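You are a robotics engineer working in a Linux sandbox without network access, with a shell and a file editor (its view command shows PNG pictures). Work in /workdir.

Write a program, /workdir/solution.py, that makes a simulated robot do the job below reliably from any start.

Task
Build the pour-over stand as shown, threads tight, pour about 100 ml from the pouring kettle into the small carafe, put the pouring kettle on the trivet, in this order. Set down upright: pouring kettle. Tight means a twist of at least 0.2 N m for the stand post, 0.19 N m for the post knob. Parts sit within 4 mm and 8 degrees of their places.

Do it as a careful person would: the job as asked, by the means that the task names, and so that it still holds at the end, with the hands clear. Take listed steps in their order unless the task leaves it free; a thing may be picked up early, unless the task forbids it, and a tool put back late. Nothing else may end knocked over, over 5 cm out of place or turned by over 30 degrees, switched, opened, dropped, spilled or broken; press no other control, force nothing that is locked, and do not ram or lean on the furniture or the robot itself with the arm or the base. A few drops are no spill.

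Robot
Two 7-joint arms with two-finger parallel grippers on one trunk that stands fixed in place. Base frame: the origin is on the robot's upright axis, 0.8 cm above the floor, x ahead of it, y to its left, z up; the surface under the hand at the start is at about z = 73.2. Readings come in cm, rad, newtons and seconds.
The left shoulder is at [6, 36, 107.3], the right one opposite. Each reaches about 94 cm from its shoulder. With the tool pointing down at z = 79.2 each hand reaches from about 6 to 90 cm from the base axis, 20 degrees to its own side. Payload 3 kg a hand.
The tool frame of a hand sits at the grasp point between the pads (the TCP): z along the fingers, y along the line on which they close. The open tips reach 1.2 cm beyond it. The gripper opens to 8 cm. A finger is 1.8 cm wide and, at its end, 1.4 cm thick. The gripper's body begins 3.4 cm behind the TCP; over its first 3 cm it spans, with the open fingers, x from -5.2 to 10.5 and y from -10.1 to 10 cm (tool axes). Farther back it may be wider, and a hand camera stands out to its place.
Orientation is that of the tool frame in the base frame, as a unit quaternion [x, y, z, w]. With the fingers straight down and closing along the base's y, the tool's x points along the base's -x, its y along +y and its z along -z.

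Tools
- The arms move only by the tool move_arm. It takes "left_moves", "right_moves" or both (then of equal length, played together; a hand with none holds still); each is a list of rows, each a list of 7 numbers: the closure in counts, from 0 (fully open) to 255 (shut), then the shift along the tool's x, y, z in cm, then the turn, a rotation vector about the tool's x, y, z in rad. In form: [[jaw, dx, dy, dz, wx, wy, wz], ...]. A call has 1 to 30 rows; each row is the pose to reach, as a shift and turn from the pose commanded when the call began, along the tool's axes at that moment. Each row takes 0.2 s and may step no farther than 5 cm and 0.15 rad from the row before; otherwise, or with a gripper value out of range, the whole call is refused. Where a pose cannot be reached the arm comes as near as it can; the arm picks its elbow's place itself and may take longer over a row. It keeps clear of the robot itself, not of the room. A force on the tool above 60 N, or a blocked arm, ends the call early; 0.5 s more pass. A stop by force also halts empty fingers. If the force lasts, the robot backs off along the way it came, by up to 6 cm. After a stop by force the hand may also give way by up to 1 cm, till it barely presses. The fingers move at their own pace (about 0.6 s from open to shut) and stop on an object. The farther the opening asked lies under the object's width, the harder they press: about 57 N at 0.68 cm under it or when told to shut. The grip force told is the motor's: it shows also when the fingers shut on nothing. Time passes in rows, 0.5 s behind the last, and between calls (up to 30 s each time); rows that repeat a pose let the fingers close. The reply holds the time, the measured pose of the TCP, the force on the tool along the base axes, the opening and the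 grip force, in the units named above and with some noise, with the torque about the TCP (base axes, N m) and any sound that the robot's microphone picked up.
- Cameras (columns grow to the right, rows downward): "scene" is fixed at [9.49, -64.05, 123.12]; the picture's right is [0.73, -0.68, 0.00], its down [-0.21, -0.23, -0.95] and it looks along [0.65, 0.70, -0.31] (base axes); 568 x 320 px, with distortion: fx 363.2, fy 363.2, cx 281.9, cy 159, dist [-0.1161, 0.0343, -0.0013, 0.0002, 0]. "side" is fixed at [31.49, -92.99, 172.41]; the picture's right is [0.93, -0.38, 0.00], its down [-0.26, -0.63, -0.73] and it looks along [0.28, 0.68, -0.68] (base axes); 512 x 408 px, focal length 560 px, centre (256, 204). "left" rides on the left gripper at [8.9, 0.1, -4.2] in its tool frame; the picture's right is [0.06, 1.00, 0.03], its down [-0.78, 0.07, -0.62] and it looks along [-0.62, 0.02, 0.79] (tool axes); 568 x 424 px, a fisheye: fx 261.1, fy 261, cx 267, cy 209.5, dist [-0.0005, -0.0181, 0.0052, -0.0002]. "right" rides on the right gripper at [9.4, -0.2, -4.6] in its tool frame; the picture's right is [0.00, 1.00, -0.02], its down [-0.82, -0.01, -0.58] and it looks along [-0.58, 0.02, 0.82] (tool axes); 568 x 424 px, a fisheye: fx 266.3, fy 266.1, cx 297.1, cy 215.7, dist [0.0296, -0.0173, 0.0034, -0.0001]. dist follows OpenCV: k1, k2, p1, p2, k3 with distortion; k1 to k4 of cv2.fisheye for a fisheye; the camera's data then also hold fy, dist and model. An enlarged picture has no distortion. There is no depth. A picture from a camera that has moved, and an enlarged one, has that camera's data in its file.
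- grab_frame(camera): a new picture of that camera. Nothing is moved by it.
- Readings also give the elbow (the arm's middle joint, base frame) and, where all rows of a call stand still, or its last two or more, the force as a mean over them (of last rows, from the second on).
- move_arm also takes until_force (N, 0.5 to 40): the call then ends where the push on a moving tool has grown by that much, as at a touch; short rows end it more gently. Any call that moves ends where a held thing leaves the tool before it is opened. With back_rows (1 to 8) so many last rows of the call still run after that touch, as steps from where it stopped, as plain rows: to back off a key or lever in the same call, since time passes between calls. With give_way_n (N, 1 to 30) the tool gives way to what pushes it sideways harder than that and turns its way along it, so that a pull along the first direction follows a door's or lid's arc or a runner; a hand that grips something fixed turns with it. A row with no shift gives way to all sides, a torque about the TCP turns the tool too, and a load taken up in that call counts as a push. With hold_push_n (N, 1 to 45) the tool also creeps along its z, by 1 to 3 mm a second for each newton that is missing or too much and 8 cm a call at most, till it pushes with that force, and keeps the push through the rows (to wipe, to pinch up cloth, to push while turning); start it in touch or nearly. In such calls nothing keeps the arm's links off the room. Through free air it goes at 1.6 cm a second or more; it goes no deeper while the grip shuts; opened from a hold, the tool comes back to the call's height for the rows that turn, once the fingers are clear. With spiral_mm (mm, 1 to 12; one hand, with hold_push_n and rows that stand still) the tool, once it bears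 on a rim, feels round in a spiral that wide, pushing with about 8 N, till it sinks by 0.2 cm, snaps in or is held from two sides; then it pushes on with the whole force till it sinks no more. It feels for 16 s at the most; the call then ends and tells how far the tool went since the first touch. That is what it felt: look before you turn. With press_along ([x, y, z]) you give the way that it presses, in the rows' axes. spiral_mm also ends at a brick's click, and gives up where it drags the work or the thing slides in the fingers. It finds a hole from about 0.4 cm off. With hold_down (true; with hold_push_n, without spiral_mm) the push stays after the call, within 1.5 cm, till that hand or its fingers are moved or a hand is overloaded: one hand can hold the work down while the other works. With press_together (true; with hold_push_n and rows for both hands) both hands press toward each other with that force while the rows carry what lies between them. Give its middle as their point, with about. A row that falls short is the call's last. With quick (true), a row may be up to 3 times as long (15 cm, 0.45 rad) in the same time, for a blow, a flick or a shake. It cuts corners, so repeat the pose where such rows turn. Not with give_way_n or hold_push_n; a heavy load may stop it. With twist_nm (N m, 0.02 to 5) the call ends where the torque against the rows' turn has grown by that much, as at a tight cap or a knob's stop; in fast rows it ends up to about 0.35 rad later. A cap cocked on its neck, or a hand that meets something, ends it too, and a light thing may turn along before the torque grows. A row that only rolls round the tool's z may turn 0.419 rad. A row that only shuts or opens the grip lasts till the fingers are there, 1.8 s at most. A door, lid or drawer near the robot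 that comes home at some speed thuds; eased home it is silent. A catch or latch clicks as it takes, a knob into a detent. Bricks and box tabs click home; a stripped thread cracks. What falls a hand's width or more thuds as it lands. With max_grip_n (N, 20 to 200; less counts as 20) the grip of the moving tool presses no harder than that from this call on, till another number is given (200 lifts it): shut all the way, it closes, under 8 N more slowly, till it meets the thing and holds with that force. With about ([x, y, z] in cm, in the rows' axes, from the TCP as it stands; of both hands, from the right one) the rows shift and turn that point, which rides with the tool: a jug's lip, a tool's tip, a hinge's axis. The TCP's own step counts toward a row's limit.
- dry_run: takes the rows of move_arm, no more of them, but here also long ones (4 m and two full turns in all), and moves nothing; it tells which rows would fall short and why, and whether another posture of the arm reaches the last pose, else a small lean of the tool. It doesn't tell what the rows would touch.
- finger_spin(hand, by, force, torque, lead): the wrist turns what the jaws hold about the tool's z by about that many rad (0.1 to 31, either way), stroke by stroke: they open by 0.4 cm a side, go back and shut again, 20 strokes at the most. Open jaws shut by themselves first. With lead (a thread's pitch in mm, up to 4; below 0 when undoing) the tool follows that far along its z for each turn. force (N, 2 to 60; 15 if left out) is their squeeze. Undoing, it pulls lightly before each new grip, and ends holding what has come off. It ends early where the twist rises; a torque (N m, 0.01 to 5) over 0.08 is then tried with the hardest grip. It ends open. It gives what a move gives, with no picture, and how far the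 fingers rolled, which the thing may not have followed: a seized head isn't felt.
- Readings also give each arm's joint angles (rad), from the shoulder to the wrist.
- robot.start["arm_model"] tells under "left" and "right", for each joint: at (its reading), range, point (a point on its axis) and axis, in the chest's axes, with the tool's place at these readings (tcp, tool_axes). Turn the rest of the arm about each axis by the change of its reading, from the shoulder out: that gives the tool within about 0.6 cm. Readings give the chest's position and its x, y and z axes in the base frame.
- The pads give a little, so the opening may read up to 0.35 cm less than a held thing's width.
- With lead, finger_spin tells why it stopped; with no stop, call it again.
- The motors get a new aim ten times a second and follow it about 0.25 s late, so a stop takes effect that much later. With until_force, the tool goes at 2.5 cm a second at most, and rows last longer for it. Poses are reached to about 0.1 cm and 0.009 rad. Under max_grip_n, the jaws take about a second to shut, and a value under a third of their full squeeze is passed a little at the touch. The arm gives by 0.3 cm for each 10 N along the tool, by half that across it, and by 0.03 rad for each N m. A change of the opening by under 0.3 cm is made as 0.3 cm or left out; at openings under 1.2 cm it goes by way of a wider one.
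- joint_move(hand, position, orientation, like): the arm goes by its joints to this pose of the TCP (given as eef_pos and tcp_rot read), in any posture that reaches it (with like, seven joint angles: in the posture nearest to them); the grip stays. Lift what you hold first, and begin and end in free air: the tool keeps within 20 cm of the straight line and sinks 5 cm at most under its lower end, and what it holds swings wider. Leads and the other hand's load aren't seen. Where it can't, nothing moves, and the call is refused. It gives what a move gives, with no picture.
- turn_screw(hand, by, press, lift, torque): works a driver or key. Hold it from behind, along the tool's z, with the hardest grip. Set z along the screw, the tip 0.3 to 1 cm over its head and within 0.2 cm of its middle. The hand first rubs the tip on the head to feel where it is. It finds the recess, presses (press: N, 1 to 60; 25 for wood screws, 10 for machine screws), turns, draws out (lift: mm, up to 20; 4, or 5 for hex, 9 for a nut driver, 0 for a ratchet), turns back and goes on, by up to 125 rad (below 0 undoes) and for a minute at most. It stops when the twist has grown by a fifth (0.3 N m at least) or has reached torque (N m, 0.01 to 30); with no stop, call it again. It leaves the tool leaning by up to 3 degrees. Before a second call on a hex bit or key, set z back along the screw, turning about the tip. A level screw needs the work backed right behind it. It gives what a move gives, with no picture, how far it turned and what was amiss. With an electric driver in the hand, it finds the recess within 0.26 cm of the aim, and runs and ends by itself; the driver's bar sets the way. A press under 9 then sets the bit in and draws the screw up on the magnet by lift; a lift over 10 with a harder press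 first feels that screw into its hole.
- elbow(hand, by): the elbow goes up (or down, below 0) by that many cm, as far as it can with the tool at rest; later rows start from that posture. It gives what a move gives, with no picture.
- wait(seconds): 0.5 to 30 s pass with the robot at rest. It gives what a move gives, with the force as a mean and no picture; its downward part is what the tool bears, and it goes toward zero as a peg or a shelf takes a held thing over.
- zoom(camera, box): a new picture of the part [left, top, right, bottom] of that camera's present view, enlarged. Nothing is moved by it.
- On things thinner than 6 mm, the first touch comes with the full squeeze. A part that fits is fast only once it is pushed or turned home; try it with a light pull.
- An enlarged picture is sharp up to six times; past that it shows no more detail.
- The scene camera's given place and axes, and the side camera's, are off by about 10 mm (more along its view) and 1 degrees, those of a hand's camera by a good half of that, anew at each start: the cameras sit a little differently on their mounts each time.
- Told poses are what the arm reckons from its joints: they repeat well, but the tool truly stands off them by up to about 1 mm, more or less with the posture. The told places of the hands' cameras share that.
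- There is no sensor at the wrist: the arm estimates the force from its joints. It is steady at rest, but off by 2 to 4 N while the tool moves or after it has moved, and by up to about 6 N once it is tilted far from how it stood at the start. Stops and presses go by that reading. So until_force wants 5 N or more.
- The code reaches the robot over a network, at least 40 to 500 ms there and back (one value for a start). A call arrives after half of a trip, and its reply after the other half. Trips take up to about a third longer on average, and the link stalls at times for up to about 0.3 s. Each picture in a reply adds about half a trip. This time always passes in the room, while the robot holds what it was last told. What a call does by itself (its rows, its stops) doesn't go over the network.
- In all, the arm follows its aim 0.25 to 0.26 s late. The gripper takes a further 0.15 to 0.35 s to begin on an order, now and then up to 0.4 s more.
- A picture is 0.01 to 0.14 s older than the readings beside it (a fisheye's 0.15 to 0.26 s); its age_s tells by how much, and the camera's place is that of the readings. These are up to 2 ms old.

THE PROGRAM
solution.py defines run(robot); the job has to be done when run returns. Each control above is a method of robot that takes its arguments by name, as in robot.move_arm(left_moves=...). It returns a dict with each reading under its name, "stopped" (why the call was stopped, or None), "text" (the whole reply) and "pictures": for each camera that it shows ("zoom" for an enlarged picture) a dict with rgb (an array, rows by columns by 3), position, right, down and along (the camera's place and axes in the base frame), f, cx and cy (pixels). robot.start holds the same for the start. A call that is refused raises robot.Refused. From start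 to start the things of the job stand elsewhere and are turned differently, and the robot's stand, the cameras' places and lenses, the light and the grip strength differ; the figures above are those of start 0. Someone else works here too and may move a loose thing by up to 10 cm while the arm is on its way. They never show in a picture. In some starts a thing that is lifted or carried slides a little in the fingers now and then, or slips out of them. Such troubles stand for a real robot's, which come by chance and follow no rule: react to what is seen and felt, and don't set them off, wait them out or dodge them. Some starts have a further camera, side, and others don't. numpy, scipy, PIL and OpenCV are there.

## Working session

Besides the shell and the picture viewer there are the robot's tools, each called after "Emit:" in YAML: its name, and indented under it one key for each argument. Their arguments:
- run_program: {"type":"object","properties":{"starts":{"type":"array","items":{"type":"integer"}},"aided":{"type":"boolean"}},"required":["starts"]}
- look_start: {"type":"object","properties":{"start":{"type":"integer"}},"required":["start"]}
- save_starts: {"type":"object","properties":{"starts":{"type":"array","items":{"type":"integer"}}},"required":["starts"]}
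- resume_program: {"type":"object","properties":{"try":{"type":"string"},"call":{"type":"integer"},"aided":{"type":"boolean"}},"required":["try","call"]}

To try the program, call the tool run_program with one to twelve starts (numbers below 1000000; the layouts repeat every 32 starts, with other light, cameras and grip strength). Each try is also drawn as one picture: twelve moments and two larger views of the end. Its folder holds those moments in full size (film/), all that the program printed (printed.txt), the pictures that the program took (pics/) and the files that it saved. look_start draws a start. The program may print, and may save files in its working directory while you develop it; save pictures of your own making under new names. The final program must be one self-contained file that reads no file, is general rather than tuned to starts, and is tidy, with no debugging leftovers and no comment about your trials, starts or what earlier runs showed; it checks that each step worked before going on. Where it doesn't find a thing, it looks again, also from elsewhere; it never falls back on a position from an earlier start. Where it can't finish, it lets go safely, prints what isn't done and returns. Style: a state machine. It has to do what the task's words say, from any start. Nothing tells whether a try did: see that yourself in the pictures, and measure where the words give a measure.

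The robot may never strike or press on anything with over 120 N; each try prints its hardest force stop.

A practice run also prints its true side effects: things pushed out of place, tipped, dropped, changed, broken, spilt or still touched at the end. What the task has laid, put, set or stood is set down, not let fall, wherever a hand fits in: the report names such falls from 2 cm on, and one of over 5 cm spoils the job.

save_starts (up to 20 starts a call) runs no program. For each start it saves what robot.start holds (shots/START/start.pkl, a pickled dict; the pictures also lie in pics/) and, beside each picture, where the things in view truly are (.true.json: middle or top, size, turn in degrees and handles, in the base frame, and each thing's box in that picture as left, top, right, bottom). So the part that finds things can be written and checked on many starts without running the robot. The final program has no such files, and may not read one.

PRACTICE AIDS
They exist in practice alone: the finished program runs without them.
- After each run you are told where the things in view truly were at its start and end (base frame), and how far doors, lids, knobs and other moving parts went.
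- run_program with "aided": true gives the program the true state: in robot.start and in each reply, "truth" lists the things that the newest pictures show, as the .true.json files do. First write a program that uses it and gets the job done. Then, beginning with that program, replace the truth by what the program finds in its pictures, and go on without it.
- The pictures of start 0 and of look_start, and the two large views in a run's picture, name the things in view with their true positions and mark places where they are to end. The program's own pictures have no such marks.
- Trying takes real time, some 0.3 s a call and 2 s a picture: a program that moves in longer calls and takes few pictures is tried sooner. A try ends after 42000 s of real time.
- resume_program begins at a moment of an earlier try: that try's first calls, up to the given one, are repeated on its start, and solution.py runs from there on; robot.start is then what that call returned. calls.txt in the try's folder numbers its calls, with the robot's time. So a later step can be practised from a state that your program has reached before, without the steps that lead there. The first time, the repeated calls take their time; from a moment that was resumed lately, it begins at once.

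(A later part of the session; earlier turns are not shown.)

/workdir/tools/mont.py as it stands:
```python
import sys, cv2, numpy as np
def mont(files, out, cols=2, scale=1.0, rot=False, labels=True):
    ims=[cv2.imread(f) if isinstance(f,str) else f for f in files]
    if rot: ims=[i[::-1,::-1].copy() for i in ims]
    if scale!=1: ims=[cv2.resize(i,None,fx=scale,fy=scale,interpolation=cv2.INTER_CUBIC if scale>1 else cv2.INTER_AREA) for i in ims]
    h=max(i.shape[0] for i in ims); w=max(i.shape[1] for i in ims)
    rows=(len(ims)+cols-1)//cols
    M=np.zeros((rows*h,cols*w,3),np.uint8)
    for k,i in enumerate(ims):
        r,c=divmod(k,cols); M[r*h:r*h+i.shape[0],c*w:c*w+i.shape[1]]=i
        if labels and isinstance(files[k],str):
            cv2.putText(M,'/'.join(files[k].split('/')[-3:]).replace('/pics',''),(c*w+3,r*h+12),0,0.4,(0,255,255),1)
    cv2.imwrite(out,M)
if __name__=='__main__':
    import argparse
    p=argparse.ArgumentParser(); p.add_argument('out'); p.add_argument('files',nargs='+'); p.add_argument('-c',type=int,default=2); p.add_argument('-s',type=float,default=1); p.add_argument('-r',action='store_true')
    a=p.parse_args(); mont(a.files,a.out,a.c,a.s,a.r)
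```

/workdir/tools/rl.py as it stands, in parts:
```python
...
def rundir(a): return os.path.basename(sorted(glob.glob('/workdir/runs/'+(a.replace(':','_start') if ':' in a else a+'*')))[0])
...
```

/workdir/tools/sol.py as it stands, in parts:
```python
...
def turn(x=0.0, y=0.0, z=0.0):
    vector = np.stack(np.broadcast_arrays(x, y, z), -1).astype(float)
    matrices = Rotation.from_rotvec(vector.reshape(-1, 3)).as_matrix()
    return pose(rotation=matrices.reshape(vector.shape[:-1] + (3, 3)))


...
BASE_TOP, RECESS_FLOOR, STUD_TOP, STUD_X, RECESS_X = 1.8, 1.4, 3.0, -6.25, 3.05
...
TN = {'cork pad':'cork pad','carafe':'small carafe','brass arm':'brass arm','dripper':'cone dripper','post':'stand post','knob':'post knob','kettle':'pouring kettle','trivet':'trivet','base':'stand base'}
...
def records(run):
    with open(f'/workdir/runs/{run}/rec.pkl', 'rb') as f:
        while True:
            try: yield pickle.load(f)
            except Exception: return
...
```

View /workdir/runs/050_start7/film.png

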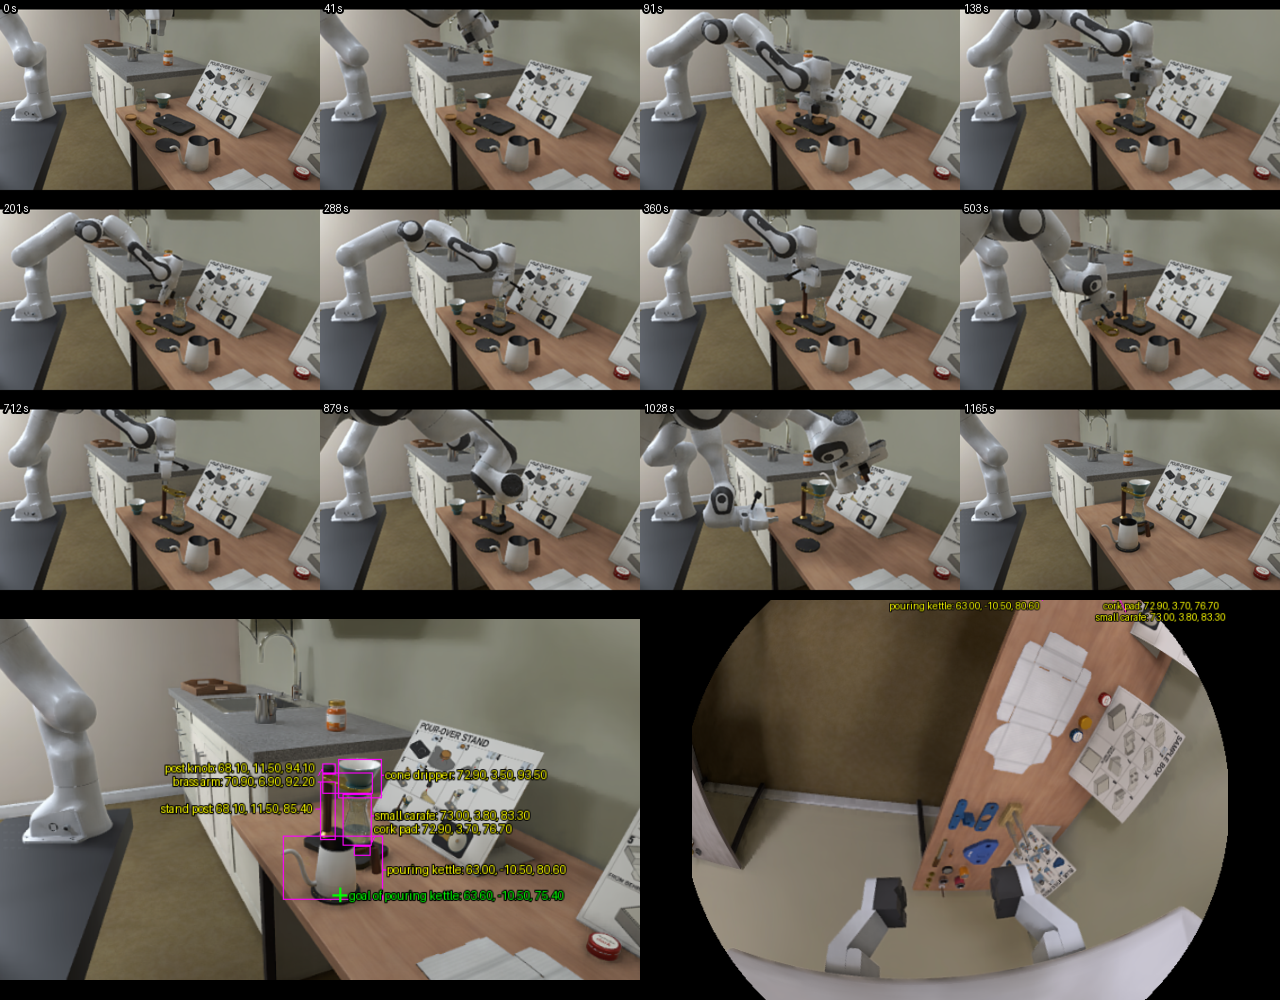

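```bash
cd /workdir/tools && cat rel.py rl.py && cat ../src/z_dev.py
```

```text
"""rel.py RUN: true offsets of the parts from their seats, at the last picture that shows both (and worst at CHECKs)"""
from rl import *
for d in sorted(glob.glob(f'/workdir/runs/{sys.argv[1]}_*'),key=lambda d:int(d.split('start')[1])):
    out={}; b0=None
    for r in records(os.path.basename(d)):
        if r[0]!='pic': continue
        m=r[2]; T={k:m['truth'][v] for k,v in TN.items() if v in m['truth']}; C={k:np.array(v['centre']) for k,v in T.items()}
        yaw=lambda n:np.radians(next(v for k,v in T[n].items() if 'yaw' in k or 'turn' in k))
        B=m['built']
        if 'base' in T:
            b0=b0 or (C['base'],yaw('base')); out['base']='%.1f/%.0f°'%(norm(C['base']-b0[0]),np.degrees(wrap(yaw('base')-b0[1])))
            for n in ('cork pad','carafe','dripper'):
                if n in T and n in B: out[n[:4]+'-base']='%.2f'%norm((C[n]-C['base']-heading(yaw('base'))*RECESS_X)[:2])
            if 'brass arm' in T and 'knob' in B: out['armyaw']='%.0f'%np.degrees(wrap(yaw('brass arm')-yaw('base')))
        if 'carafe' in B and {'carafe','cork pad'}<=set(T): out['cara-cork']='%.2f/%.1f'%(norm((C['carafe']-C['cork pad'])[:2]),(C['carafe']-C['cork pad'])[2])
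        if 'dripper' in B and {'dripper','brass arm'}<=set(T): out['drip-arm']='%.2f'%norm((C['dripper']-C['brass arm']-heading(yaw('brass arm'))*3.85)[:2])
    print(d.split('start')[1],*[f'{k} {v}' for k,v in sorted(out.items())],sep='  ')
"""helpers on recorded runs"""
import sys,glob; sys.path.insert(0,'/workdir/tools')
from sol import *
from mont import mont
def rundir(a): return os.path.basename(sorted(glob.glob('/workdir/runs/'+(a.replace(':','_start') if ':' in a else a+'*')))[0])
class Fake:
    Refused=KeyError
    def __init__(s,st): s.start=st
SH={}
def job_at(run,call=None,state=None,step=None):
    """the Job as it was at the (last) snapshot with this call no., or the first with that state/step"""
    snap=None
    for r in records(rundir(run)):
        if r[0]=='start': st=r[1]
        if r[0]=='snap' and (call is None or r[3]==call) and state in (None,r[2]['state']) and step in (None,*r[2]['job']['todo'][:1]):
            snap=r
            if state or step: break
    job=D.job=Job(Fake(st)); job.scene.shapes=SH.setdefault('s',job.scene.shapes); restore(job,snap[2]); return job
def pics(run,idx=None):
    for r in records(rundir(run)):
        if r[0]=='pic' and (idx is None or r[3] in idx):
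            shot=dict(r[1],rgb=cv2.imdecode(r[1]['rgb'],1)); m=r[2]
            c=Camera.__new__(Camera); c.shot,c.told,c.mount=shot,m['told'],m['mount']
            p=Picture(shot,c,m['gap']); p.meta,p.idx=m,r[3]; yield p
def draw(p,pts,im,col=(255,0,255)):
    for u in p.project(pts):
        if np.all(abs(u)<2000): cv2.circle(im,tuple(int(round(v*8)) for v in u),4,col,-1,cv2.LINE_AA,3)
def overlay(p,items=None,plain=False):
    im=p.shot['rgb'][...,::-1].copy(); m=p.meta; S=SH.setdefault('s',None) or SH.update(s=build_shapes()) or SH['s']
    if items is None: items=list(m['poses'].items())+([(m['held'],m['tool']@m['hold'])] if m['held'] else [])
    for n,at in items*(not plain):
        X=apply(at,S[n].contour(apply(inverse(at),p.eye))[0]); draw(p,X[p.shows(X)],im)
    cv2.putText(im,'p%d %s'%(p.idx,m['state']),(5,22),0,.7,(0,255,255),2); return im
if __name__=='__main__':
    # rl.py RUN i,j,k cols scale [plain]
    idx=[int(v) for v in sys.argv[2].split(',')]
    mont([overlay(p,plain='plain' in sys.argv) for p in pics(sys.argv[1],idx)],'/workdir/tmp/a.png',int(sys.argv[3]),float(sys.argv[4]))
# dev only: recorder, log and resume
import pickle, time, sys, os, traceback
np.set_printoptions(suppress=True, precision=2, linewidth=200)
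TN = {'cork pad':'cork pad','carafe':'small carafe','brass arm':'brass arm','dripper':'cone dripper','post':'stand post','knob':'post knob','kettle':'pouring kettle','trivet':'trivet','base':'stand base'}
class D: log = None; rec = None; job = None; truth = {}; calls = 0; pic = -1; t = 0
def truth_error(name, at):
    t = D.truth.get(TN.get(name))
    return None if t is None else apply(at, D.job.scene.shapes[name].middle) - t['centre']
def dev(tag, **k):
    if D.log is None: return
    pickle.dump(('dev', tag, dict(k), D.pic), D.rec)
    if 'at' in k: k['err'] = truth_error(k['name'], k.pop('at'))
    print('   ', tag, 'p%d' % D.pic, *[f'{n}={np.round(v, 2) if isinstance(v, (float, np.ndarray, list)) else v}'.replace('name=', '') for n, v in k.items() if v is not None], file=D.log, flush=True)
class Recorder:
    def __init__(s, robot): s.robot, s.start, s.Refused = robot, robot.start, robot.Refused
    def __getattr__(s, name):
        def call(**k):
            try: r = getattr(s.robot, name)(**k)
            except s.Refused as e: print('    REFUSED', name, e, file=D.log, flush=True); raise
            D.calls += 1; t0 = D.t; D.t = r.get('time_s', D.t); q = {a: b for a, b in r.items() if a != 'pictures'}
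            for c, p in (r.get('pictures') or {}).items():
                D.pic += 1; D.truth = {t['name']: t for t in r.get('truth') or [] if 'centre' in t}
                h = D.job.hands[k['camera'] == 'right']; j = D.job
                pickle.dump(('pic', dict(p, rgb=cv2.imencode('.png', p['rgb'])[1]), dict(side=h.side, gap=h.gap, told=h.camera.told, mount=h.camera.mount, state=j.state.name, step=j.todo[:1], poses=dict(j.scene.poses), built=list(j.scene.built), held=j.hand.held, hold=j.hand.hold, tool=j.hand.tool, truth=D.truth), D.pic), D.rec)
            pickle.dump(('call', name, k, q), D.rec); D.rec.flush()
            odd = {a: b for a, b in q.items() if 'out of reach' in a or 'stops so far' in a or 'sound' in a or 'heard' in a or a == 'fingers rolled'}
            if name == 'joint_move':
                e = abs(np.array(r[k['hand'] + '_joint angles']) - k['like']).max()
                if e > 0.25: odd['posture off'] = round(e, 2)
            if odd or (r.get('stopped') and 'as much as was asked' not in r['stopped'] and 'torque grew' not in r['stopped']): print('    !', name, k.get('by', ''), (r.get('stopped') or '')[:130], odd, file=D.log, flush=True)
            return r
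        return call
def snapshot(job):
    return dict(job={k: v for k, v in vars(job).items() if k not in ('robot', 'scene', 'hands', 'planner', 'finger_pictures', 'hand', 'shunned', 'empty', 'state', 'advance')}, state=job.state.name, hand=job.hands.index(job.hand),
                scene={k: v for k, v in vars(job.scene).items() if k != 'shapes'}, hands=[({k: v for k, v in vars(h).items() if k not in ('robot', 'chain', 'camera', 'reply')}, h.camera.mount, None) for h in job.hands])
def restore(job, s):
    vars(job).update(s['job']); vars(job.scene).update(s['scene']); job.state = State[s['state']]; job.hand = job.hands[s['hand']]
    for h, (v, m, c) in zip(job.hands, s['hands']): vars(h).update(v); h.camera.mount = m
def records(run):
    with open(f'/workdir/runs/{run}/rec.pkl', 'rb') as f:
        while True:
            try: yield pickle.load(f)
            except Exception: return
def run(robot):
    D.log, D.rec = open('log.txt', 'w'), open('rec.pkl', 'wb'); rb = Recorder(robot); snap = None; D.t = robot.start['time_s']
    if D.t > 0:
        for r in [r for run in OPT['resume'].split(',') for r in records(run) if r[0] in ('start', 'snap')]:
            if r[0] == 'start': rb.start = r[1]
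            if r[0] == 'snap' and r[1] <= D.t + 0.05 and (snap is None or r[1] > snap[1]): snap = r
    pickle.dump(('start', rb.start), D.rec)
    job = D.job = Job(rb)
    if snap: restore(job, snap[2]); D.calls = snap[3]; [h.note(robot.start) for h in job.hands]
    advance = job.advance
    def traced():
        pickle.dump(('snap', D.t, snapshot(job), D.calls), D.rec)
        D.bad = getattr(D, 'bad', 0) + (job.state is State.RECOVER)
        if D.bad > int(OPT.get('bad', 5)) or D.t > 1900 or OPT.get('until', '').replace('-', ' ') in (job.state.name, *job.todo[:1]): job.todo = []; return State.END
        print(job.state.name, job.todo[:1], job.hand.side, 'via' * (job.stops is not None), 'call', D.calls, 't', D.t, 'cpu %.0f' % time.process_time(), 'cost %.1f' % getattr(job.planner, 'last_cost', 0), file=D.log, flush=True)
        n = job.troubles; s = advance()
        return s
    job.advance = traced
    class Tee:
        def write(s, t): out.write(t); D.log.write(t)
        def flush(s): out.flush(); D.log.flush()
    out, sys.stdout = sys.stdout, Tee()
    if 'exp' in OPT: exec(open('/workdir/tmp/' + OPT['exp']).read(), globals()); job.run = lambda: exp(job)
    try: job.run(); print('poured %.0f' % job.poured, 'cpu %.0f' % time.process_time())
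    except Exception: print(traceback.format_exc()[-900:])
    finally: sys.stdout = out; D.log.close(); D.rec.close()
```

```bash
cd /workdir && cat src/c_things.py src/e_kinematics.py
```

```text
from b_shapes import *


# ---------------------------------------------------------------- the things of the job, each with its foot at z = 0

PLAIN, BLACK, WHITE, WOOD, WARM, GREEN, GLASS = range(7)

BASE_TOP, RECESS_FLOOR, STUD_TOP, STUD_X, RECESS_X = 1.8, 1.4, 3.0, -6.25, 3.05
SPAN = RECESS_X - STUD_X
THREAD_LEAD, DRIPPER_TOP = 0.15, 7.1
PAD_FLOOR, POST_SHOULDER, POST_TOP, ARM_TOP, HUB_TOP, FLANGE, TRIVET_TOP = 1.0, 14.8, 17.9, 1.0, 2.0, 2.0, 0.8
CARAFE_INSIDE = [(1.7, 9.0), (2.4, 7.0), (3.0, 4.6), (2.95, 1.4), (2.15, 0.35), (0, 0.35)]
KETTLE_INSIDE = [(3.1, 10.0), (4.0, 0.9), (3.9, 0.3), (0, 0.3)]
HANDLE = frame([-8.8, 0, 2.25], [1.15, 0, 6.15], [1, 0, 0])
SPOUT = [(4.0, 1.6, 0.55), (4.9, 1.65, 0.55), (5.6, 2.1, 0.55), (6.2, 3.1, 0.53), (6.75, 4.8, 0.5), (7.15, 6.5, 0.48),
         (7.6, 7.9, 0.46), (8.3, 8.95, 0.44), (9.1, 9.42, 0.43), (9.8, 9.45, 0.42), (10.7, 9.15, 0.4)]
FINGER_EDGES = np.array([[(0.873, 0.943, -0.35), (0.873, 0.943, 0.85)], [(0.883, 1.432, -0.35), (0.883, 1.432, 0.8)],
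                         [(0.712, 0.3, 1.215), (0.712, 1.2, 1.215)], [(-0.813, 0.2, -0.455), (-0.813, 0.75, -0.455)],
                         [(0.975, 1.644, -0.7), (0.975, 2.487, -2.0)], [(1.038, 2.526, -2.3), (1.038, 2.526, -3.1)],
                         [(-0.942, 0.889, -0.6), (-0.942, 1.369, -1.5)], [(1.405, -1.0, -3.321), (1.405, 0.8, -3.321)]])


def finger_wire(gap):
    """The edges of the fingers and the palm that the hand's camera sees, in the tool's frame."""
    one = FINGER_EDGES + [0, gap / 2, 0]
    return Wire(np.concatenate([one, one * [1, -1, 1]]), 0.15)


def build_shapes():
    corners = [(x, y, 1.8) for x in (-7.45, 7.45) for y in (-4.2, 4.2)]
    base = plate(corners, [(None, 0), (0, 0), (0, BASE_TOP - 0.06)])
    recess = plate([(RECESS_X, 0, 3.08)], [(0, BASE_TOP), (0, RECESS_FLOOR), (None, RECESS_FLOOR)])
    ring = plate([(SPAN, 0, 2.3)], [(0, 0), (0, ARM_TOP)])
    blade = plate([(0, 0, 1.3), (SPAN, 0, 2.95)], [(0, 0), (0, ARM_TOP - 0.04)])
    return {
        "room": Wire([[(0, -70, 0), (0, 0, 0)], [(0, 0, 0), (45, 0, 0)], [(8, 4.1, 16.9), (45, 4.1, 16.9)],
                      [(8, 4.1, 16.9), (8, 30, 16.9)]], 1.0),
        "leaflet": Wire([[(0, -21, 0.2), (0, 21, 0.2)], [(0, 21, 0.2), (14, 21, 26.4)], [(0, -21, 0.2), (14, -21, 26.4)],
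                         [(14, -21, 26.4), (14, 21, 26.4)]], 1.0),
        "base": Shape((np.concatenate([base, recess]), BLACK),
                      (lathe([(0.47, BASE_TOP), (0.45, STUD_TOP), (0, STUD_TOP)], shift(STUD_X), 16), PLAIN)),
        "trivet": Shape((lathe([(0, 0), (5, 0), (5, 0.7), (0, TRIVET_TOP)], sides=64), BLACK)),
        "cork pad": Shape((lathe([(0, 0), (3, 0), (3, 1), (2.95, 1.4), (2.8, 1.4), (2.6, PAD_FLOOR), (0, PAD_FLOOR)]), WARM),
                          fine=0.1),
        "carafe": Shape((lathe([(0, 0), (2.5, 0), (3.28, 1.3), (3.33, 2.5), (3.34, 4.6), (3.0, 5.8), (2.47, 7.4), (2.02, 9),
                                (2.03, 10.3), (2.22, 11), (2.45, 11.85), (2.61, 11.89), (2.68, 12.08), (2.61, 12.22),
                                (2.47, 12.28), (2.33, 12.22), (2.3, 12.04), (1.73, 10.3)] + CARAFE_INSIDE), GLASS)),
        "post": Shape((lathe([(0, 0), (1.9, 0), (1.9, 0.3), (1.2, 1.3)], sides=32), WARM),
                      (lathe([(1.1, 1.3), (1.1, POST_SHOULDER), (0.5, POST_SHOULDER)], sides=32), WOOD),
                      (lathe([(0.5, POST_SHOULDER), (0.48, POST_TOP), (0, POST_TOP)], sides=24), PLAIN), fine=0.15),
        "brass arm": Shape((np.concatenate([ring[:1], blade, ring[::-1]]), WARM),
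                           (lathe([(1.3, ARM_TOP), (1.3, HUB_TOP), (0.62, HUB_TOP), (0.56, 0)], sides=32), WARM), fine=0.15),
        "knob": Shape((lathe([(0, 0), (1.39, 0), (1.39, 1.35), (1.18, 1.72), (0.6, 1.86), (0, 1.9)], sides=32), BLACK), fine=0.1),
        "dripper": Shape((lathe([(0, 0), (2.2, 0), (2.2, FLANGE), (2.9, FLANGE), (2.9, 2.5), (2.35, 2.5), (2.45, 2.85),
                                 (4.68, 6.92), (4.5, 7.05)], sides=64), GREEN),
                         (lathe([(4.5, 7.05), (2.1, 2.9), (0.7, 0.6)], sides=64), WHITE)),
        "kettle": Shape((lathe([(0, 0), (4.1, 0), (4.22, 0.9), (3.3, 9.8)], sides=64), WHITE),
                        (lathe([(3.3, 9.8), (3.35, 10.1)] + KETTLE_INSIDE, sides=64), PLAIN),
                        (lathe([(0, 0), (1.02, 0), (1.02, 6.25), (0, 6.25)], HANDLE, 24), WOOD),
                        (tube([(-7.6, 8.4, 0.38), (-7.2, 8.85, 0.38), (-6.7, 9.05, 0.38), (-3.6, 8.7, 0.38)]), BLACK),
                        (tube(SPOUT), WHITE)),
    }


def pinches(point, tilts, depth=0.0, rise=0.0):
    """Tool poses that close along y on a point, leaning from straight down by these degrees, either way round."""
    tilts = np.radians(tilts)
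    poses = shift(z=rise * abs(np.sin(tilts))) @ pose(point) @ turn(y=np.pi - tilts) @ shift(z=-depth)
    return np.concatenate([poses, poses @ turn(z=np.pi)])


@dataclass
class Part:
    """Where a thing goes and how it is held: pinches for each width, of which the very first is the best."""
    parent: str
    seat: np.ndarray
    entry: float
    play: float
    holds: dict
    thread: float = 0.0
    grip: float = 200.0
    round: bool = True

    def __post_init__(self):
        self.grasps = np.concatenate([grasps for group in self.holds.values() for grasps in group])
        self.widths = np.repeat(list(self.holds), [sum(map(len, group)) for group in self.holds.values()])
        self.openings = np.minimum(self.widths + self.play, 8)
        self.for_seat = np.arange(len(self.grasps)) < (1 if self.thread else np.sum(self.widths == self.widths[0]))


PARTS = {
    "cork pad": Part("base", shift(RECESS_X, 0, RECESS_FLOOR), entry=0.4, play=1.7, grip=40, holds={
        5.85: [pinches(UP, [0, 15, 30, 45], 0.85, 0.5)]}),
    "carafe": Part("cork pad", shift(z=PAD_FLOOR), entry=0.5, play=3.1, grip=40, holds={
        4.3: [pinches(9.6 * UP, [0, 15], 0.2), pinches(9.6 * UP, [30, 50, 70], 0.7)]}),
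    "post": Part("base", shift(STUD_X, 0, BASE_TOP), entry=0.6, play=1.5, thread=0.6, holds={
        2.1: [pinches(14.9 * UP, [0])[:1]]
        + [pinches(z * UP, [45, 60, 75, 90, 110, 130], 0.2 + z / 30) for z in (3, 6.5, 10, 13.5)]}),
    "brass arm": Part("post", shift(z=POST_SHOULDER), entry=3.1, play=1.65, round=False, holds={
        2.55: [turn(z=a) @ pinches(1.55 * UP, [0, -13, 13, -26, 26], 0.8, 0.4) for a in (0, -0.5, 0.5)]}),
    "knob": Part("post", shift(z=POST_SHOULDER + HUB_TOP), entry=0.3, play=1.75, thread=0.8, holds={
        2.65: [pinches(0.75 * UP, [0, 15, 30, 45], 0.75, 0.7)]}),
    "dripper": Part("brass arm", shift(SPAN, 0, -1.3), entry=2.3, play=2.0, grip=40, holds={
        0.5: [shift(0, 3.95, 5.85) @ turn(x=-0.49) @ pinches(0 * UP, [0, -20, 20, -40, 40], 0, 0.3)]}),
    "kettle": Part("trivet", shift(z=TRIVET_TOP), entry=1.0, play=1.9, round=False, holds={
        2.0: [HANDLE @ turn(z=side * a) @ pinches(4.9 * UP, tilts, 0.3)
              for a, tilts in ((1.2, [50, 70]), (1.02, [37, 60]), (0.8, [20]), (0.3, [10, 50])) for side in (1, -1)],
        6.85: [turn(z=a) @ pinches(9.0 * UP, [0, -20, 20]) for a in (0, -0.8, 0.8)]}),
}
from d_vision import *


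# ---------------------------------------------------------------- the robot

STRETCHED, STROKE = 0.6, 4.0


def filled(low, high, radius, margin=0.0):
    """Balls (x, y, z, radius) that fill a box."""
    ticks = [np.linspace(a + radius, b - radius, int((b - a - 2 * radius) / (1.3 * radius) + 1.9)) for a, b in zip(low, high)]
    return np.stack(np.meshgrid(*ticks, radius + margin), -1).reshape(-1, 4)


FINGER = np.concatenate([filled((-0.9, 0, -0.9), (0.9, 1.43, 1.2), 0.5), filled((-1.05, 1.0, -3.4), (1.05, 2.55, -1.0), 0.75)])
PALM = np.concatenate([filled((-3.1, -10.2, -10.8), (3.1, 10.2, -3.4), 1.9, 0.5),
                       filled((-5.2, -1.6, -8.1), (-2.0, 1.6, -4.4), 1.6, 0.6),
                       filled((3.0, -1.6, -8.6), (11.8, 1.6, -3.5), 1.6, 0.6)])
HAND_BULK = np.array([(0, 0, -26, 5.5), (0, 0, -20, 5.5), (0, 0, -14, 5.5), (0, 0, -7, 5), (0, -6, -7, 4.7), (0, 6, -7, 4.7),
                      (9, 0, -6, 2.9), (0, 0, -1, 2.5)])
FOREARM = np.array([(38, 0, 9), (30, 0, 6.5), (23, 0, 6.5), (16, 5, 6), (8, 8, 5.3), (0, 8, 5.5), (8, 0, 5), (0, 0, 6)])


def hand_balls(gap):
    """Balls that fill the fingers and then the palm, in the tool's frame."""
    finger = FINGER + [0, gap / 2, 0, 0]
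    return np.concatenate([finger, finger * [1, -1, 1, 1], PALM])


class Chain:
    """One arm's joints, from the robot's arm model. Works on many postures at once."""

    def __init__(self, start, side):
        model = start["arm_model"][side]
        chest = pose(start["chest position"], np.transpose(start["chest axes"]))
        self.home = np.array(model["at"])
        self.low, self.high = np.transpose(model["range"])
        self.points = apply(chest, model["point"])
        self.axes = unit(model["axis"]) @ chest[:3, :3].T
        self.tool = chest @ frame(model["tcp"], model["tool_axes"][2], model["tool_axes"][0])
        self.forearm = FOREARM[:, :2] * [1, -1] * np.sign((self.points[3] - self.points[4]) @ self.axes[4])
        self.cross = np.array([np.cross(np.eye(3), axis) for axis in self.axes])

    def forward(self, q):
        """The tool's pose, and a point on each joint's axis with that axis."""
        rotation, offset = np.tile(np.eye(3), (len(q), 1, 1)), np.zeros((len(q), 3))
        points, axes = np.empty((2, len(q), 7, 3))
        for j, cross in enumerate(self.cross):
            angle = (q[:, j] - self.home[j])[:, None, None]
            points[:, j], axes[:, j] = rotation @ self.points[j] + offset, rotation @ self.axes[j]
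            rotation = rotation @ (np.eye(3) + np.sin(angle) * cross + (1 - np.cos(angle)) * (cross @ cross))
            offset = points[:, j] - rotation @ self.points[j]
        return pose(offset, rotation) @ self.tool, points, axes

    def bulk(self, q):
        """Middles and radii of coarse balls round the forearm and then the hand."""
        tools, points, axes = self.forward(q)
        forearm = points[:, 4:5] + self.forearm @ axes[:, 4:6]
        return np.concatenate([forearm, apply(tools, HAND_BULK[:, :3])], 1), np.r_[FOREARM[:, 2], HAND_BULK[:, 3]]

    def step(self, q, goals, damping=1e-4, drift=None):
        """The least joint motion toward the goals (as the robot's own solver takes it), and the error before it."""
        tools, points, axes = self.forward(q)
        error = np.concatenate([(place(goals) - place(tools)) / 100, rotvec(goals @ inverse(tools))], -1)[..., None]
        across = np.concatenate([np.cross(axes, place(tools)[:, None] - points) / 100, axes], -1)
        jacobian = np.swapaxes(across, 1, 2)
        drift = np.zeros(q.shape + (1,)) if drift is None else drift[..., None]
        change = (across @ np.linalg.solve(jacobian @ across + damping * np.eye(6), error - jacobian @ drift) + drift)[..., 0]
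        return change * np.minimum(1, 0.5 / (norm(change)[:, None] + 1e-9)), norm(error[:, :3, 0]) * 100 + norm(error[:, 3:, 0]) * 10

    def slack(self, q):
        """How far each posture is from a joint's end or from a stretched arm."""
        return np.minimum(np.minimum(q - self.low, self.high - q).min(-1), q[..., 3] - STRETCHED)

    def track(self, q, goals, rounds=4):
        """The postures after short straight moves to the goals, and their slack (below 0 if they don't arrive)."""
        for _ in range(rounds):
            change, miss = self.step(q, goals)
            q = q + change
        return q, np.where(miss < 0.3, self.slack(q), -1)

    def solve(self, goals, rounds=24):
        """Several postures for each goal that keep off the joints' ends, and their slack."""
        seeds = np.array([(0, 0.2, 0, 1.8, 0, 1.2, 0.7), (0, 0.2, 0, 1.8, 0, 1.2, -2.2), (0.3, 0.4, 0, 1.9, -1.7, 1.0, 0.7),
                          (0.3, 0.4, 0, 1.9, -1.7, 1.0, -2.2), (-0.3, 0.4, 0, 1.9, 1.7, 1.0, 0.7), (-0.3, 0.4, 0, 1.9, 1.7, 1.0, -2.2)])
        q, goals = np.tile(seeds, (len(goals), 1)), np.repeat(goals, len(seeds), 0)
        away = place(goals) - self.points[0]
        q[:, 0] += self.axes[0, 2] * np.arctan2(away[:, 1], away[:, 0])
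        low = np.where(np.arange(7) == 3, STRETCHED, self.low)
        for _ in range(rounds):
            drift = np.maximum(self.low + 0.7 - q, 0) - np.maximum(q - self.high + 0.7, 0)
            drift[:, 2] -= 0.2 * q[:, 2]
            q = np.clip(q + self.step(q, goals, 2e-3, 0.5 * drift)[0], low, self.high)
        q, slack = self.track(q, goals, 3)
        return q.reshape(-1, len(seeds), 7), slack.reshape(-1, len(seeds))


class Trouble(Exception):
    """A step did not work out; lost names the things that have to be looked for anew."""

    def __init__(self, message, *lost):
        super().__init__(message)
        self.lost = lost


class Hand:
    """One arm of the robot with its gripper and camera, and what it holds."""

    def __init__(self, robot, side):
        self.robot, self.side, self.chain = robot, side, Chain(robot.start, side)
        self.outward = np.sign(self.chain.points[0, 1])
        self.held = self.hold = self.way_out = None
        self.note(robot.start)
        self.camera = Camera(robot.start["pictures"][side], self.tool)
        self.jaw = 0

    def note(self, reply):
        """Takes in the readings of a reply, and gives the reason why its call was stopped."""
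        self.reply = reply
        self.tool = pose(self.reading("eef_pos"), Rotation.from_quat(self.reading("tcp_rot")).as_matrix())
        self.q, self.gap = np.array(self.reading("joint angles")), self.reading("finger_gap")
        return reply.get("stopped")

    def reading(self, name):
        return self.reply[f"{self.side}_{name}"]

    def play(self, steps, **options):
        rows = [[self.jaw, *row] for row in np.c_[place(steps), rotvec(steps)].tolist()]
        return self.note(self.robot.move_arm(**{f"{self.side}_moves": rows}, **options))

    def stay(self, rows, **options):
        return self.play(shift(np.zeros(rows)), **options)

    def grip(self, opening, force=200):
        self.jaw = round(255 * (1 - opening / 8))
        self.stay(1, max_grip_n=force)

    def follow(self, waypoints, pace, **options):
        """Goes smoothly through the poses, at that share of the top speed. Gives the reason for a stop."""
        way = np.array([self.tool, *waypoints])
        far, angle = apart(way[:-1], way[1:])
        marks = np.r_[0, np.cumsum(np.maximum(far / 5, angle / 0.15) / pace + 1e-6)]
        calls = int(marks[-1] / 17) + 1
        rows = int(marks[-1] / calls * np.pi / 2) + 1
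        eased = (1 - np.cos(np.pi * np.minimum(np.arange(1, rows + 3) / rows, 1))) / 2
        start = way[0]
        for call in range(calls):
            index = np.interp((call + eased) / calls * marks[-1], marks, np.arange(len(way)))
            i = np.minimum(index.astype(int), len(way) - 2)
            poses = blend(way[i], way[i + 1], (index - i)[:, None])
            if stopped := self.play(inverse(start) @ poses, **options):
                return stopped
            start = poses[-1]
        return None

    def glide(self, waypoints, pace, **options):
        """Follows the poses through free air, and makes sure of arriving."""
        stopped = self.follow(waypoints, pace, **options)
        far, angle = apart(self.tool, waypoints[-1])
        if stopped or far > 1.2 or angle > 0.06:
            raise Trouble(f"the {self.side} hand did not arrive: {stopped or 'out of reach'}")

    def swing(self, start, goal):
        """Goes by the joints from one posture to another; a long or refused move is halved, a short refused one goes by rows."""
        tool, length = self.chain.forward(goal[None])[0][0], abs(goal - start)[:6].max()
        if length < 1.2:
            orientation = Rotation.from_matrix(tool[:3, :3]).as_quat()
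            with suppress(self.robot.Refused):
                if stopped := self.note(self.robot.joint_move(hand=self.side, position=place(tool).tolist(),
                                                              orientation=orientation.tolist(), like=goal.tolist())):
                    raise Trouble(f"the {self.side} hand did not arrive: {stopped}")
                return
        if length < 0.2:
            self.glide(self.chain.forward(np.linspace(start, goal, 5)[1:])[0], 0.3, until_force=12)
        else:
            self.swing(start, (start + goal) / 2)
            self.swing((start + goal) / 2, goal)

    def roll(self, angle, step, lift=0.0, **options):
        """Draws back by the lift and turns about the tool's z, by at most that step in each row."""
        return self.play(shift(z=-lift) @ turn(z=np.r_[0, np.linspace(0, angle, int(abs(angle) / step) + 2)]), **options)

    def wound(self):
        """How far the wrist has come in a stroke that lies in the middle of its range."""
        chain = self.chain
        return np.sign(chain.axes[6] @ chain.tool[:3, 2]) * (self.q[6] - (chain.low[6] + chain.high[6]) / 2) + STROKE / 2

    def press_down(self, force, rows, **options):
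        return self.stay(rows, hold_push_n=force, press_along=(-self.tool[2, :3]).tolist(), **options)

    def look(self, points=None):
        """A picture enlarged round the points, or the camera's whole view."""
        box = None if points is None else self.camera.box(self.tool, points)
        if box is None:
            return Picture(self.robot.grab_frame(camera=self.side)["pictures"][self.side], self.camera, self.gap)
        return Picture(self.robot.zoom(camera=self.side, box=box)["pictures"]["zoom"], self.camera, self.gap)
```

```bash
cd /workdir/tools && cat > relt.py <<'EOF'
"""relt.py RUN: mean true offsets (base frame of the stand) of cork-base, carafe-cork per step"""
from rl import *
from collections import defaultdict
for d in sorted(glob.glob(f'/workdir/runs/{sys.argv[1]}_*'),key=lambda d:int(d.split('start')[1])):
    S=defaultdict(lambda:defaultdict(list))
    for r in records(os.path.basename(d)):
        if r[0]!='pic': continue
        m=r[2]; T={k:m['truth'][v] for k,v in TN.items() if v in m['truth']}; C={k:np.array(v['centre']) for k,v in T.items()}
        yaw=lambda n:np.radians(next(v for k,v in T[n].items() if 'yaw' in k or 'turn' in k))
        B=m['built']
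        if 'base' in T and m['step']:
            R=turn(z=-yaw('base'))[:3,:3]
            for n in ('cork pad','carafe','dripper'):
                if n in T and n in B: S[n][m['step'][0]].append((R@(C[n]-C['base']))[:2]-[RECESS_X,0])
            if 'post' in T and 'post' in B: S['post'][m['step'][0]].append((R@(C['post']-C['base']))[:2]-[STUD_X,0])
    print(d.split('start')[1])
    for n,v in S.items(): print('  ',n.ljust(9),*['%s %+.2f,%+.2f'%(k[:4],*np.mean(x,0)) for k,x in v.items()],sep='  ')
EOF
python relt.py 050
```

```text
0
    cork pad   cork +0.14,+0.05  cara +0.14,+0.05  post +0.18,+0.02  bras +0.27,-0.00  knob +0.21,+0.02  drip +0.27,+0.03  wate +0.20,+0.09  kett +0.20,+0.09
    carafe     cara +0.13,-0.10  post +0.21,-0.09  bras +0.34,-0.07  knob +0.24,-0.06  drip +0.21,-0.06  wate +0.21,-0.06  kett +0.21,-0.06
    post       post +0.24,-0.03  bras +0.23,-0.03  knob +0.19,+0.01  drip +0.28,+0.01  wate +0.15,-0.00  kett +0.15,-0.00
    dripper    drip +0.14,+0.01  wate +0.14,+0.01  kett +0.14,+0.01
1
    cork pad   cork +0.21,+0.00  cara +0.21,+0.00  post +0.20,+0.01  bras +0.14,+0.01  knob +0.18,+0.02  drip +0.21,+0.03  wate +0.21,+0.03  kett +0.21,+0.03
    carafe     cara +0.15,-0.07  post +0.09,-0.08  bras -0.07,-0.07  knob -0.02,-0.06  drip +0.00,-0.06  wate +0.07,-0.12  kett +0.07,-0.12
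    post       post +0.22,+0.07  bras +0.22,+0.07  knob +0.22,+0.04  drip +0.23,+0.04  wate +0.23,+0.04  kett +0.23,+0.04
    dripper    drip +0.12,+0.38  wate +0.12,+0.38  kett +0.12,+0.38
2
    cork pad   cork +0.06,+0.02  cara +0.06,+0.01  post +0.07,-0.06  bras +0.09,-0.06  knob +0.10,-0.03  drip +0.09,+0.05  wate +0.09,+0.05  kett +0.09,+0.05
    carafe     cara +0.14,+0.22  post +0.14,+0.21  bras +0.15,+0.25  knob +0.15,+0.23  drip +0.15,+0.26  wate +0.15,+0.26  kett +0.15,+0.26
    post       post +0.20,-0.04  bras +0.20,-0.04  knob +0.19,-0.02  drip +0.15,+0.04  wate +0.15,+0.04  kett +0.15,+0.04
    dripper    drip +0.16,-0.35  wate +0.12,-0.14  kett +0.11,-0.05
4
    cork pad   cork +0.27,-0.05  cara +0.27,-0.05  post +0.27,-0.03  bras +0.26,+0.05  knob +0.26,+0.04  drip +0.25,+0.09  wate +0.25,+0.09  kett +0.25,+0.09
    carafe     cara +0.27,-0.05  post +0.27,-0.05  bras +0.27,-0.05  knob +0.27,-0.05  drip +0.26,-0.01  wate +0.26,-0.01  kett +0.26,-0.01
    post       post +0.22,-0.03  bras +0.22,-0.03  knob +0.21,-0.02  drip +0.23,-0.02  wate +0.23,-0.02  kett +0.23,-0.02
    dripper    drip +0.08,-0.23  wate +0.08,-0.23  kett +0.08,-0.23
7
    cork pad   cork +0.17,+0.04  cara +0.17,+0.04  post +0.16,+0.04  bras +0.14,+0.07  knob +0.11,+0.03  drip +0.09,-0.02  wate +0.09,-0.02  kett +0.09,-0.02
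    carafe     cara +0.22,+0.13  post +0.22,+0.14  bras +0.19,+0.15  knob +0.13,+0.15  drip +0.05,+0.12  wate +0.05,+0.12  kett +0.05,+0.12
    post       post +0.20,+0.02  bras +0.20,+0.02  knob +0.20,-0.03  drip +0.23,-0.12  wate +0.23,-0.12  kett +0.23,-0.12
    dripper    drip +0.26,-0.12  wate +0.26,-0.12  kett +0.26,-0.12
12
    cork pad   cork +0.15,-0.06  cara +0.15,-0.04  post +0.18,+0.05  bras +0.25,-0.00  knob +0.25,+0.01  drip +0.25,+0.02  wate +0.25,+0.02  kett +0.25,+0.02
    carafe     cara +0.25,+0.24  post +0.28,+0.25  bras +0.35,+0.20  knob +0.34,+0.21  drip +0.34,+0.22  wate +0.34,+0.22  kett +0.34,+0.22
    post       post +0.25,+0.00  bras +0.25,+0.00  knob +0.24,-0.00  drip +0.25,-0.01  wate +0.25,-0.01  kett +0.25,-0.01
    dripper    drip +0.16,-0.29  wate +0.23,+0.03  kett +0.25,+0.12
14
    cork pad   cork +0.22,+0.09  cara +0.22,+0.09  post +0.22,+0.06  bras +0.23,+0.04  knob +0.23,+0.08  drip +0.27,+0.06  wate +0.27,+0.06  kett +0.27,+0.06
    carafe     cara +0.27,-0.10  post +0.27,-0.13  bras +0.27,-0.15  knob +0.25,-0.10  drip +0.29,-0.04  wate +0.29,-0.04  kett +0.29,-0.04
    post       post +0.19,+0.04  bras +0.19,+0.03  knob +0.21,-0.00  drip +0.28,+0.07  wate +0.28,+0.07  kett +0.28,+0.07
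    dripper    drip +0.23,-0.35  wate +0.23,-0.35  kett +0.23,-0.35
15
    cork pad   cork +0.30,-0.08  cara +0.29,-0.06  post +0.17,+0.11  bras +0.17,+0.11  knob +0.18,+0.09  drip +0.15,+0.11  wate +0.15,+0.11  kett +0.15,+0.11
    carafe     cara -0.02,+0.07  post +0.02,+0.08  bras +0.07,+0.09  knob -0.00,+0.03  drip -0.05,+0.00  wate -0.05,+0.00  kett -0.05,+0.00
    post       post +0.18,-0.05  bras +0.19,-0.05  knob +0.22,-0.07  drip +0.16,-0.11  wate +0.24,-0.11  kett +0.25,-0.11
    dripper    drip +0.16,-0.19  wate +0.08,-0.12  kett +0.06,-0.09
```

```bash
cd /workdir/tools && cat > yawt.py <<'EOF'
"""yawt.py RUN:START: true yaws relative to base from the end of knob screwing on"""
from rl import *
for a in sys.argv[1:]:
    last=None; rows=[]; t=0
    for r in records(rundir(a)):
        if r[0]=='call': t=r[3].get('time_s',t)
        if r[0]=='dev' and r[1] in('square',): rows.append('   square %.1f'%r[2]['yaw'])
        if r[0]!='pic': continue
        m=r[2]; T={k:m['truth'][v] for k,v in TN.items() if v in m['truth']}; C={k:np.array(v['centre']) for k,v in T.items()}
        yaw=lambda n:next(v for k,v in T[n].items() if 'yaw' in k or 'turn' in k) if n in T else None
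        if m['step'] and m['step'][0] in ('knob','dripper','water','kettle'):
            row=tuple(yaw(n) for n in ('base','post','brass arm','knob'))+tuple(tuple(C[n][:2]) if n in C else None for n in ('brass arm','dripper'))
            if row!=last: rows.append('p%d t%.0f %s %s base %s post %s arm %s knob %s %s %s'%(r[3],t,m['step'][0],m['state'],*row)); last=row
    k=max(i for i,x in enumerate(rows) if 'square' in x)
    print(a); print('\n'.join(rows[k-3:]).replace('np.float64',''))
EOF
python yawt.py 050:1 050:12 050:2
```

```text
050:1
p94 t558 knob SCREW base -48.0 post -102.0 arm -45.0 knob -178.0 ((80.8), (12.0)) ((89.3), (29.6))
p95 t560 knob SCREW base -48.0 post -107.0 arm -50.0 knob 176.0 ((80.5), (11.7)) ((89.3), (29.6))
p96 t562 knob SCREW base -48.0 post -108.0 arm -50.0 knob 176.0 ((80.4), (11.6)) ((89.3), (29.6))
   square -2.2
p100 t578 knob CHECK base -48.0 post -107.0 arm -49.0 knob 177.0 ((80.5), (11.7)) ((89.3), (29.6))
p104 t602 dripper LIFT base -48.0 post -107.0 arm -49.0 knob 177.0 ((80.5), (11.7)) ((89.3), (29.7))
p105 t608 dripper AIM base -48.0 post -107.0 arm -49.0 knob 177.0 ((80.5), (11.7)) ((82.8), (9.1))
p108 t612 dripper AIM base -48.0 post -107.0 arm -49.0 knob 177.0 ((80.5), (11.7)) ((82.8), (9.0))
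p109 t616 dripper SEAT base -48.0 post -107.0 arm -49.0 knob 177.0 ((80.5), (11.7)) ((82.9), (8.8))
p110 t640 dripper CHECK base -48.0 post -103.0 arm -46.0 knob -179.0 ((80.8), (11.9)) ((83.4), (9.2))
p114 t660 water LIFT base None post -103.0 arm -46.0 knob -179.0 ((80.8), (11.9)) ((83.4), (9.2))
p115 t678 water POUR base -48.0 post -103.0 arm -46.0 knob -179.0 ((80.8), (11.9)) ((83.4), (9.2))
050:12
p109 t802 knob SCREW base -92.0 post -173.0 arm -89.0 knob 102.0 ((71.9), (-5.0)) ((60.3), (12.4))
p110 t805 knob SCREW base -92.0 post -178.0 arm -94.0 knob 97.0 ((71.4), (-5.0)) ((60.3), (12.4))
p112 t810 knob SCREW base -92.0 post -178.0 arm -94.0 knob 96.0 ((71.5), (-5.0)) ((60.3), (12.4))
   square -1.4
p115 t827 knob CHECK base -92.0 post -178.0 arm -94.0 knob 97.0 ((71.5), (-5.0)) ((60.3), (12.4))
p119 t857 dripper LIFT base -92.0 post -178.0 arm -94.0 knob 97.0 ((71.5), (-5.0)) ((60.3), (12.3))
p120 t866 dripper AIM base -92.0 post -178.0 arm -94.0 knob 97.0 ((71.5), (-5.0)) ((71.3), (-8.6))
p123 t870 dripper AIM base -92.0 post -178.0 arm -94.0 knob 97.0 ((71.5), (-5.0)) ((71.2), (-8.9))
p124 t885 dripper CHECK base -92.0 post -178.0 arm -94.0 knob 97.0 ((71.5), (-5.0)) ((71.2), (-8.8))
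p125 t899 water PICK base None post -178.0 arm -94.0 knob 97.0 ((71.5), (-5.0)) ((71.2), (-8.8))
p128 t911 water LIFT base -92.0 post -178.0 arm -94.0 knob 97.0 ((71.5), (-5.0)) ((71.2), (-8.8))
p140 t960 water POUR base -92.0 post -178.0 arm -94.0 knob 97.0 ((71.5), (-5.0)) ((71.3), (-8.8))
p142 t966 water POUR base -92.0 post -176.0 arm -92.0 knob 99.0 ((71.7), (-5.0)) ((71.6), (-8.9))
050:2
p126 t777 knob SCREW base -100.0 post -41.0 arm -104.0 knob -56.0 ((71.3), (-3.9)) ((55.3), (-32.5))
p127 t779 knob SCREW base -100.0 post -42.0 arm -104.0 knob -57.0 ((71.3), (-4.0)) ((55.3), (-32.5))
p129 t779 knob SCREW base -100.0 post -42.0 arm -104.0 knob -57.0 ((71.3), (-3.9)) ((55.3), (-32.5))
   square -4.1
p130 t794 knob CHECK base -100.0 post -38.0 arm -101.0 knob -53.0 ((71.7), (-4.0)) ((55.3), (-32.5))
p134 t821 dripper LIFT base -100.0 post -38.0 arm -101.0 knob -53.0 ((71.7), (-4.0)) ((55.2), (-32.8))
p136 t826 dripper AIM base -100.0 post -38.0 arm -101.0 knob -53.0 ((71.7), (-4.0)) ((70.8), (-7.7))
p139 t829 dripper AIM base -100.0 post -38.0 arm -101.0 knob -53.0 ((71.7), (-4.0)) ((70.7), (-7.8))
p140 t831 dripper AIM base -100.0 post -38.0 arm -101.0 knob -53.0 ((71.7), (-4.0)) ((70.6), (-7.8))
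p141 t832 dripper AIM base -100.0 post -38.0 arm -101.0 knob -53.0 ((71.7), (-4.0)) ((70.7), (-7.8))
p142 t845 dripper CHECK base -100.0 post -39.0 arm -102.0 knob -54.0 ((71.6), (-4.0)) ((70.7), (-7.8))
p160 t913 water POUR base -100.0 post -38.0 arm -101.0 knob -54.0 ((71.6), (-4.0)) ((70.9), (-7.8))
p162 t918 water POUR base -100.0 post -38.0 arm -101.0 knob -53.0 ((71.7), (-4.0)) ((71.0), (-7.8))
```

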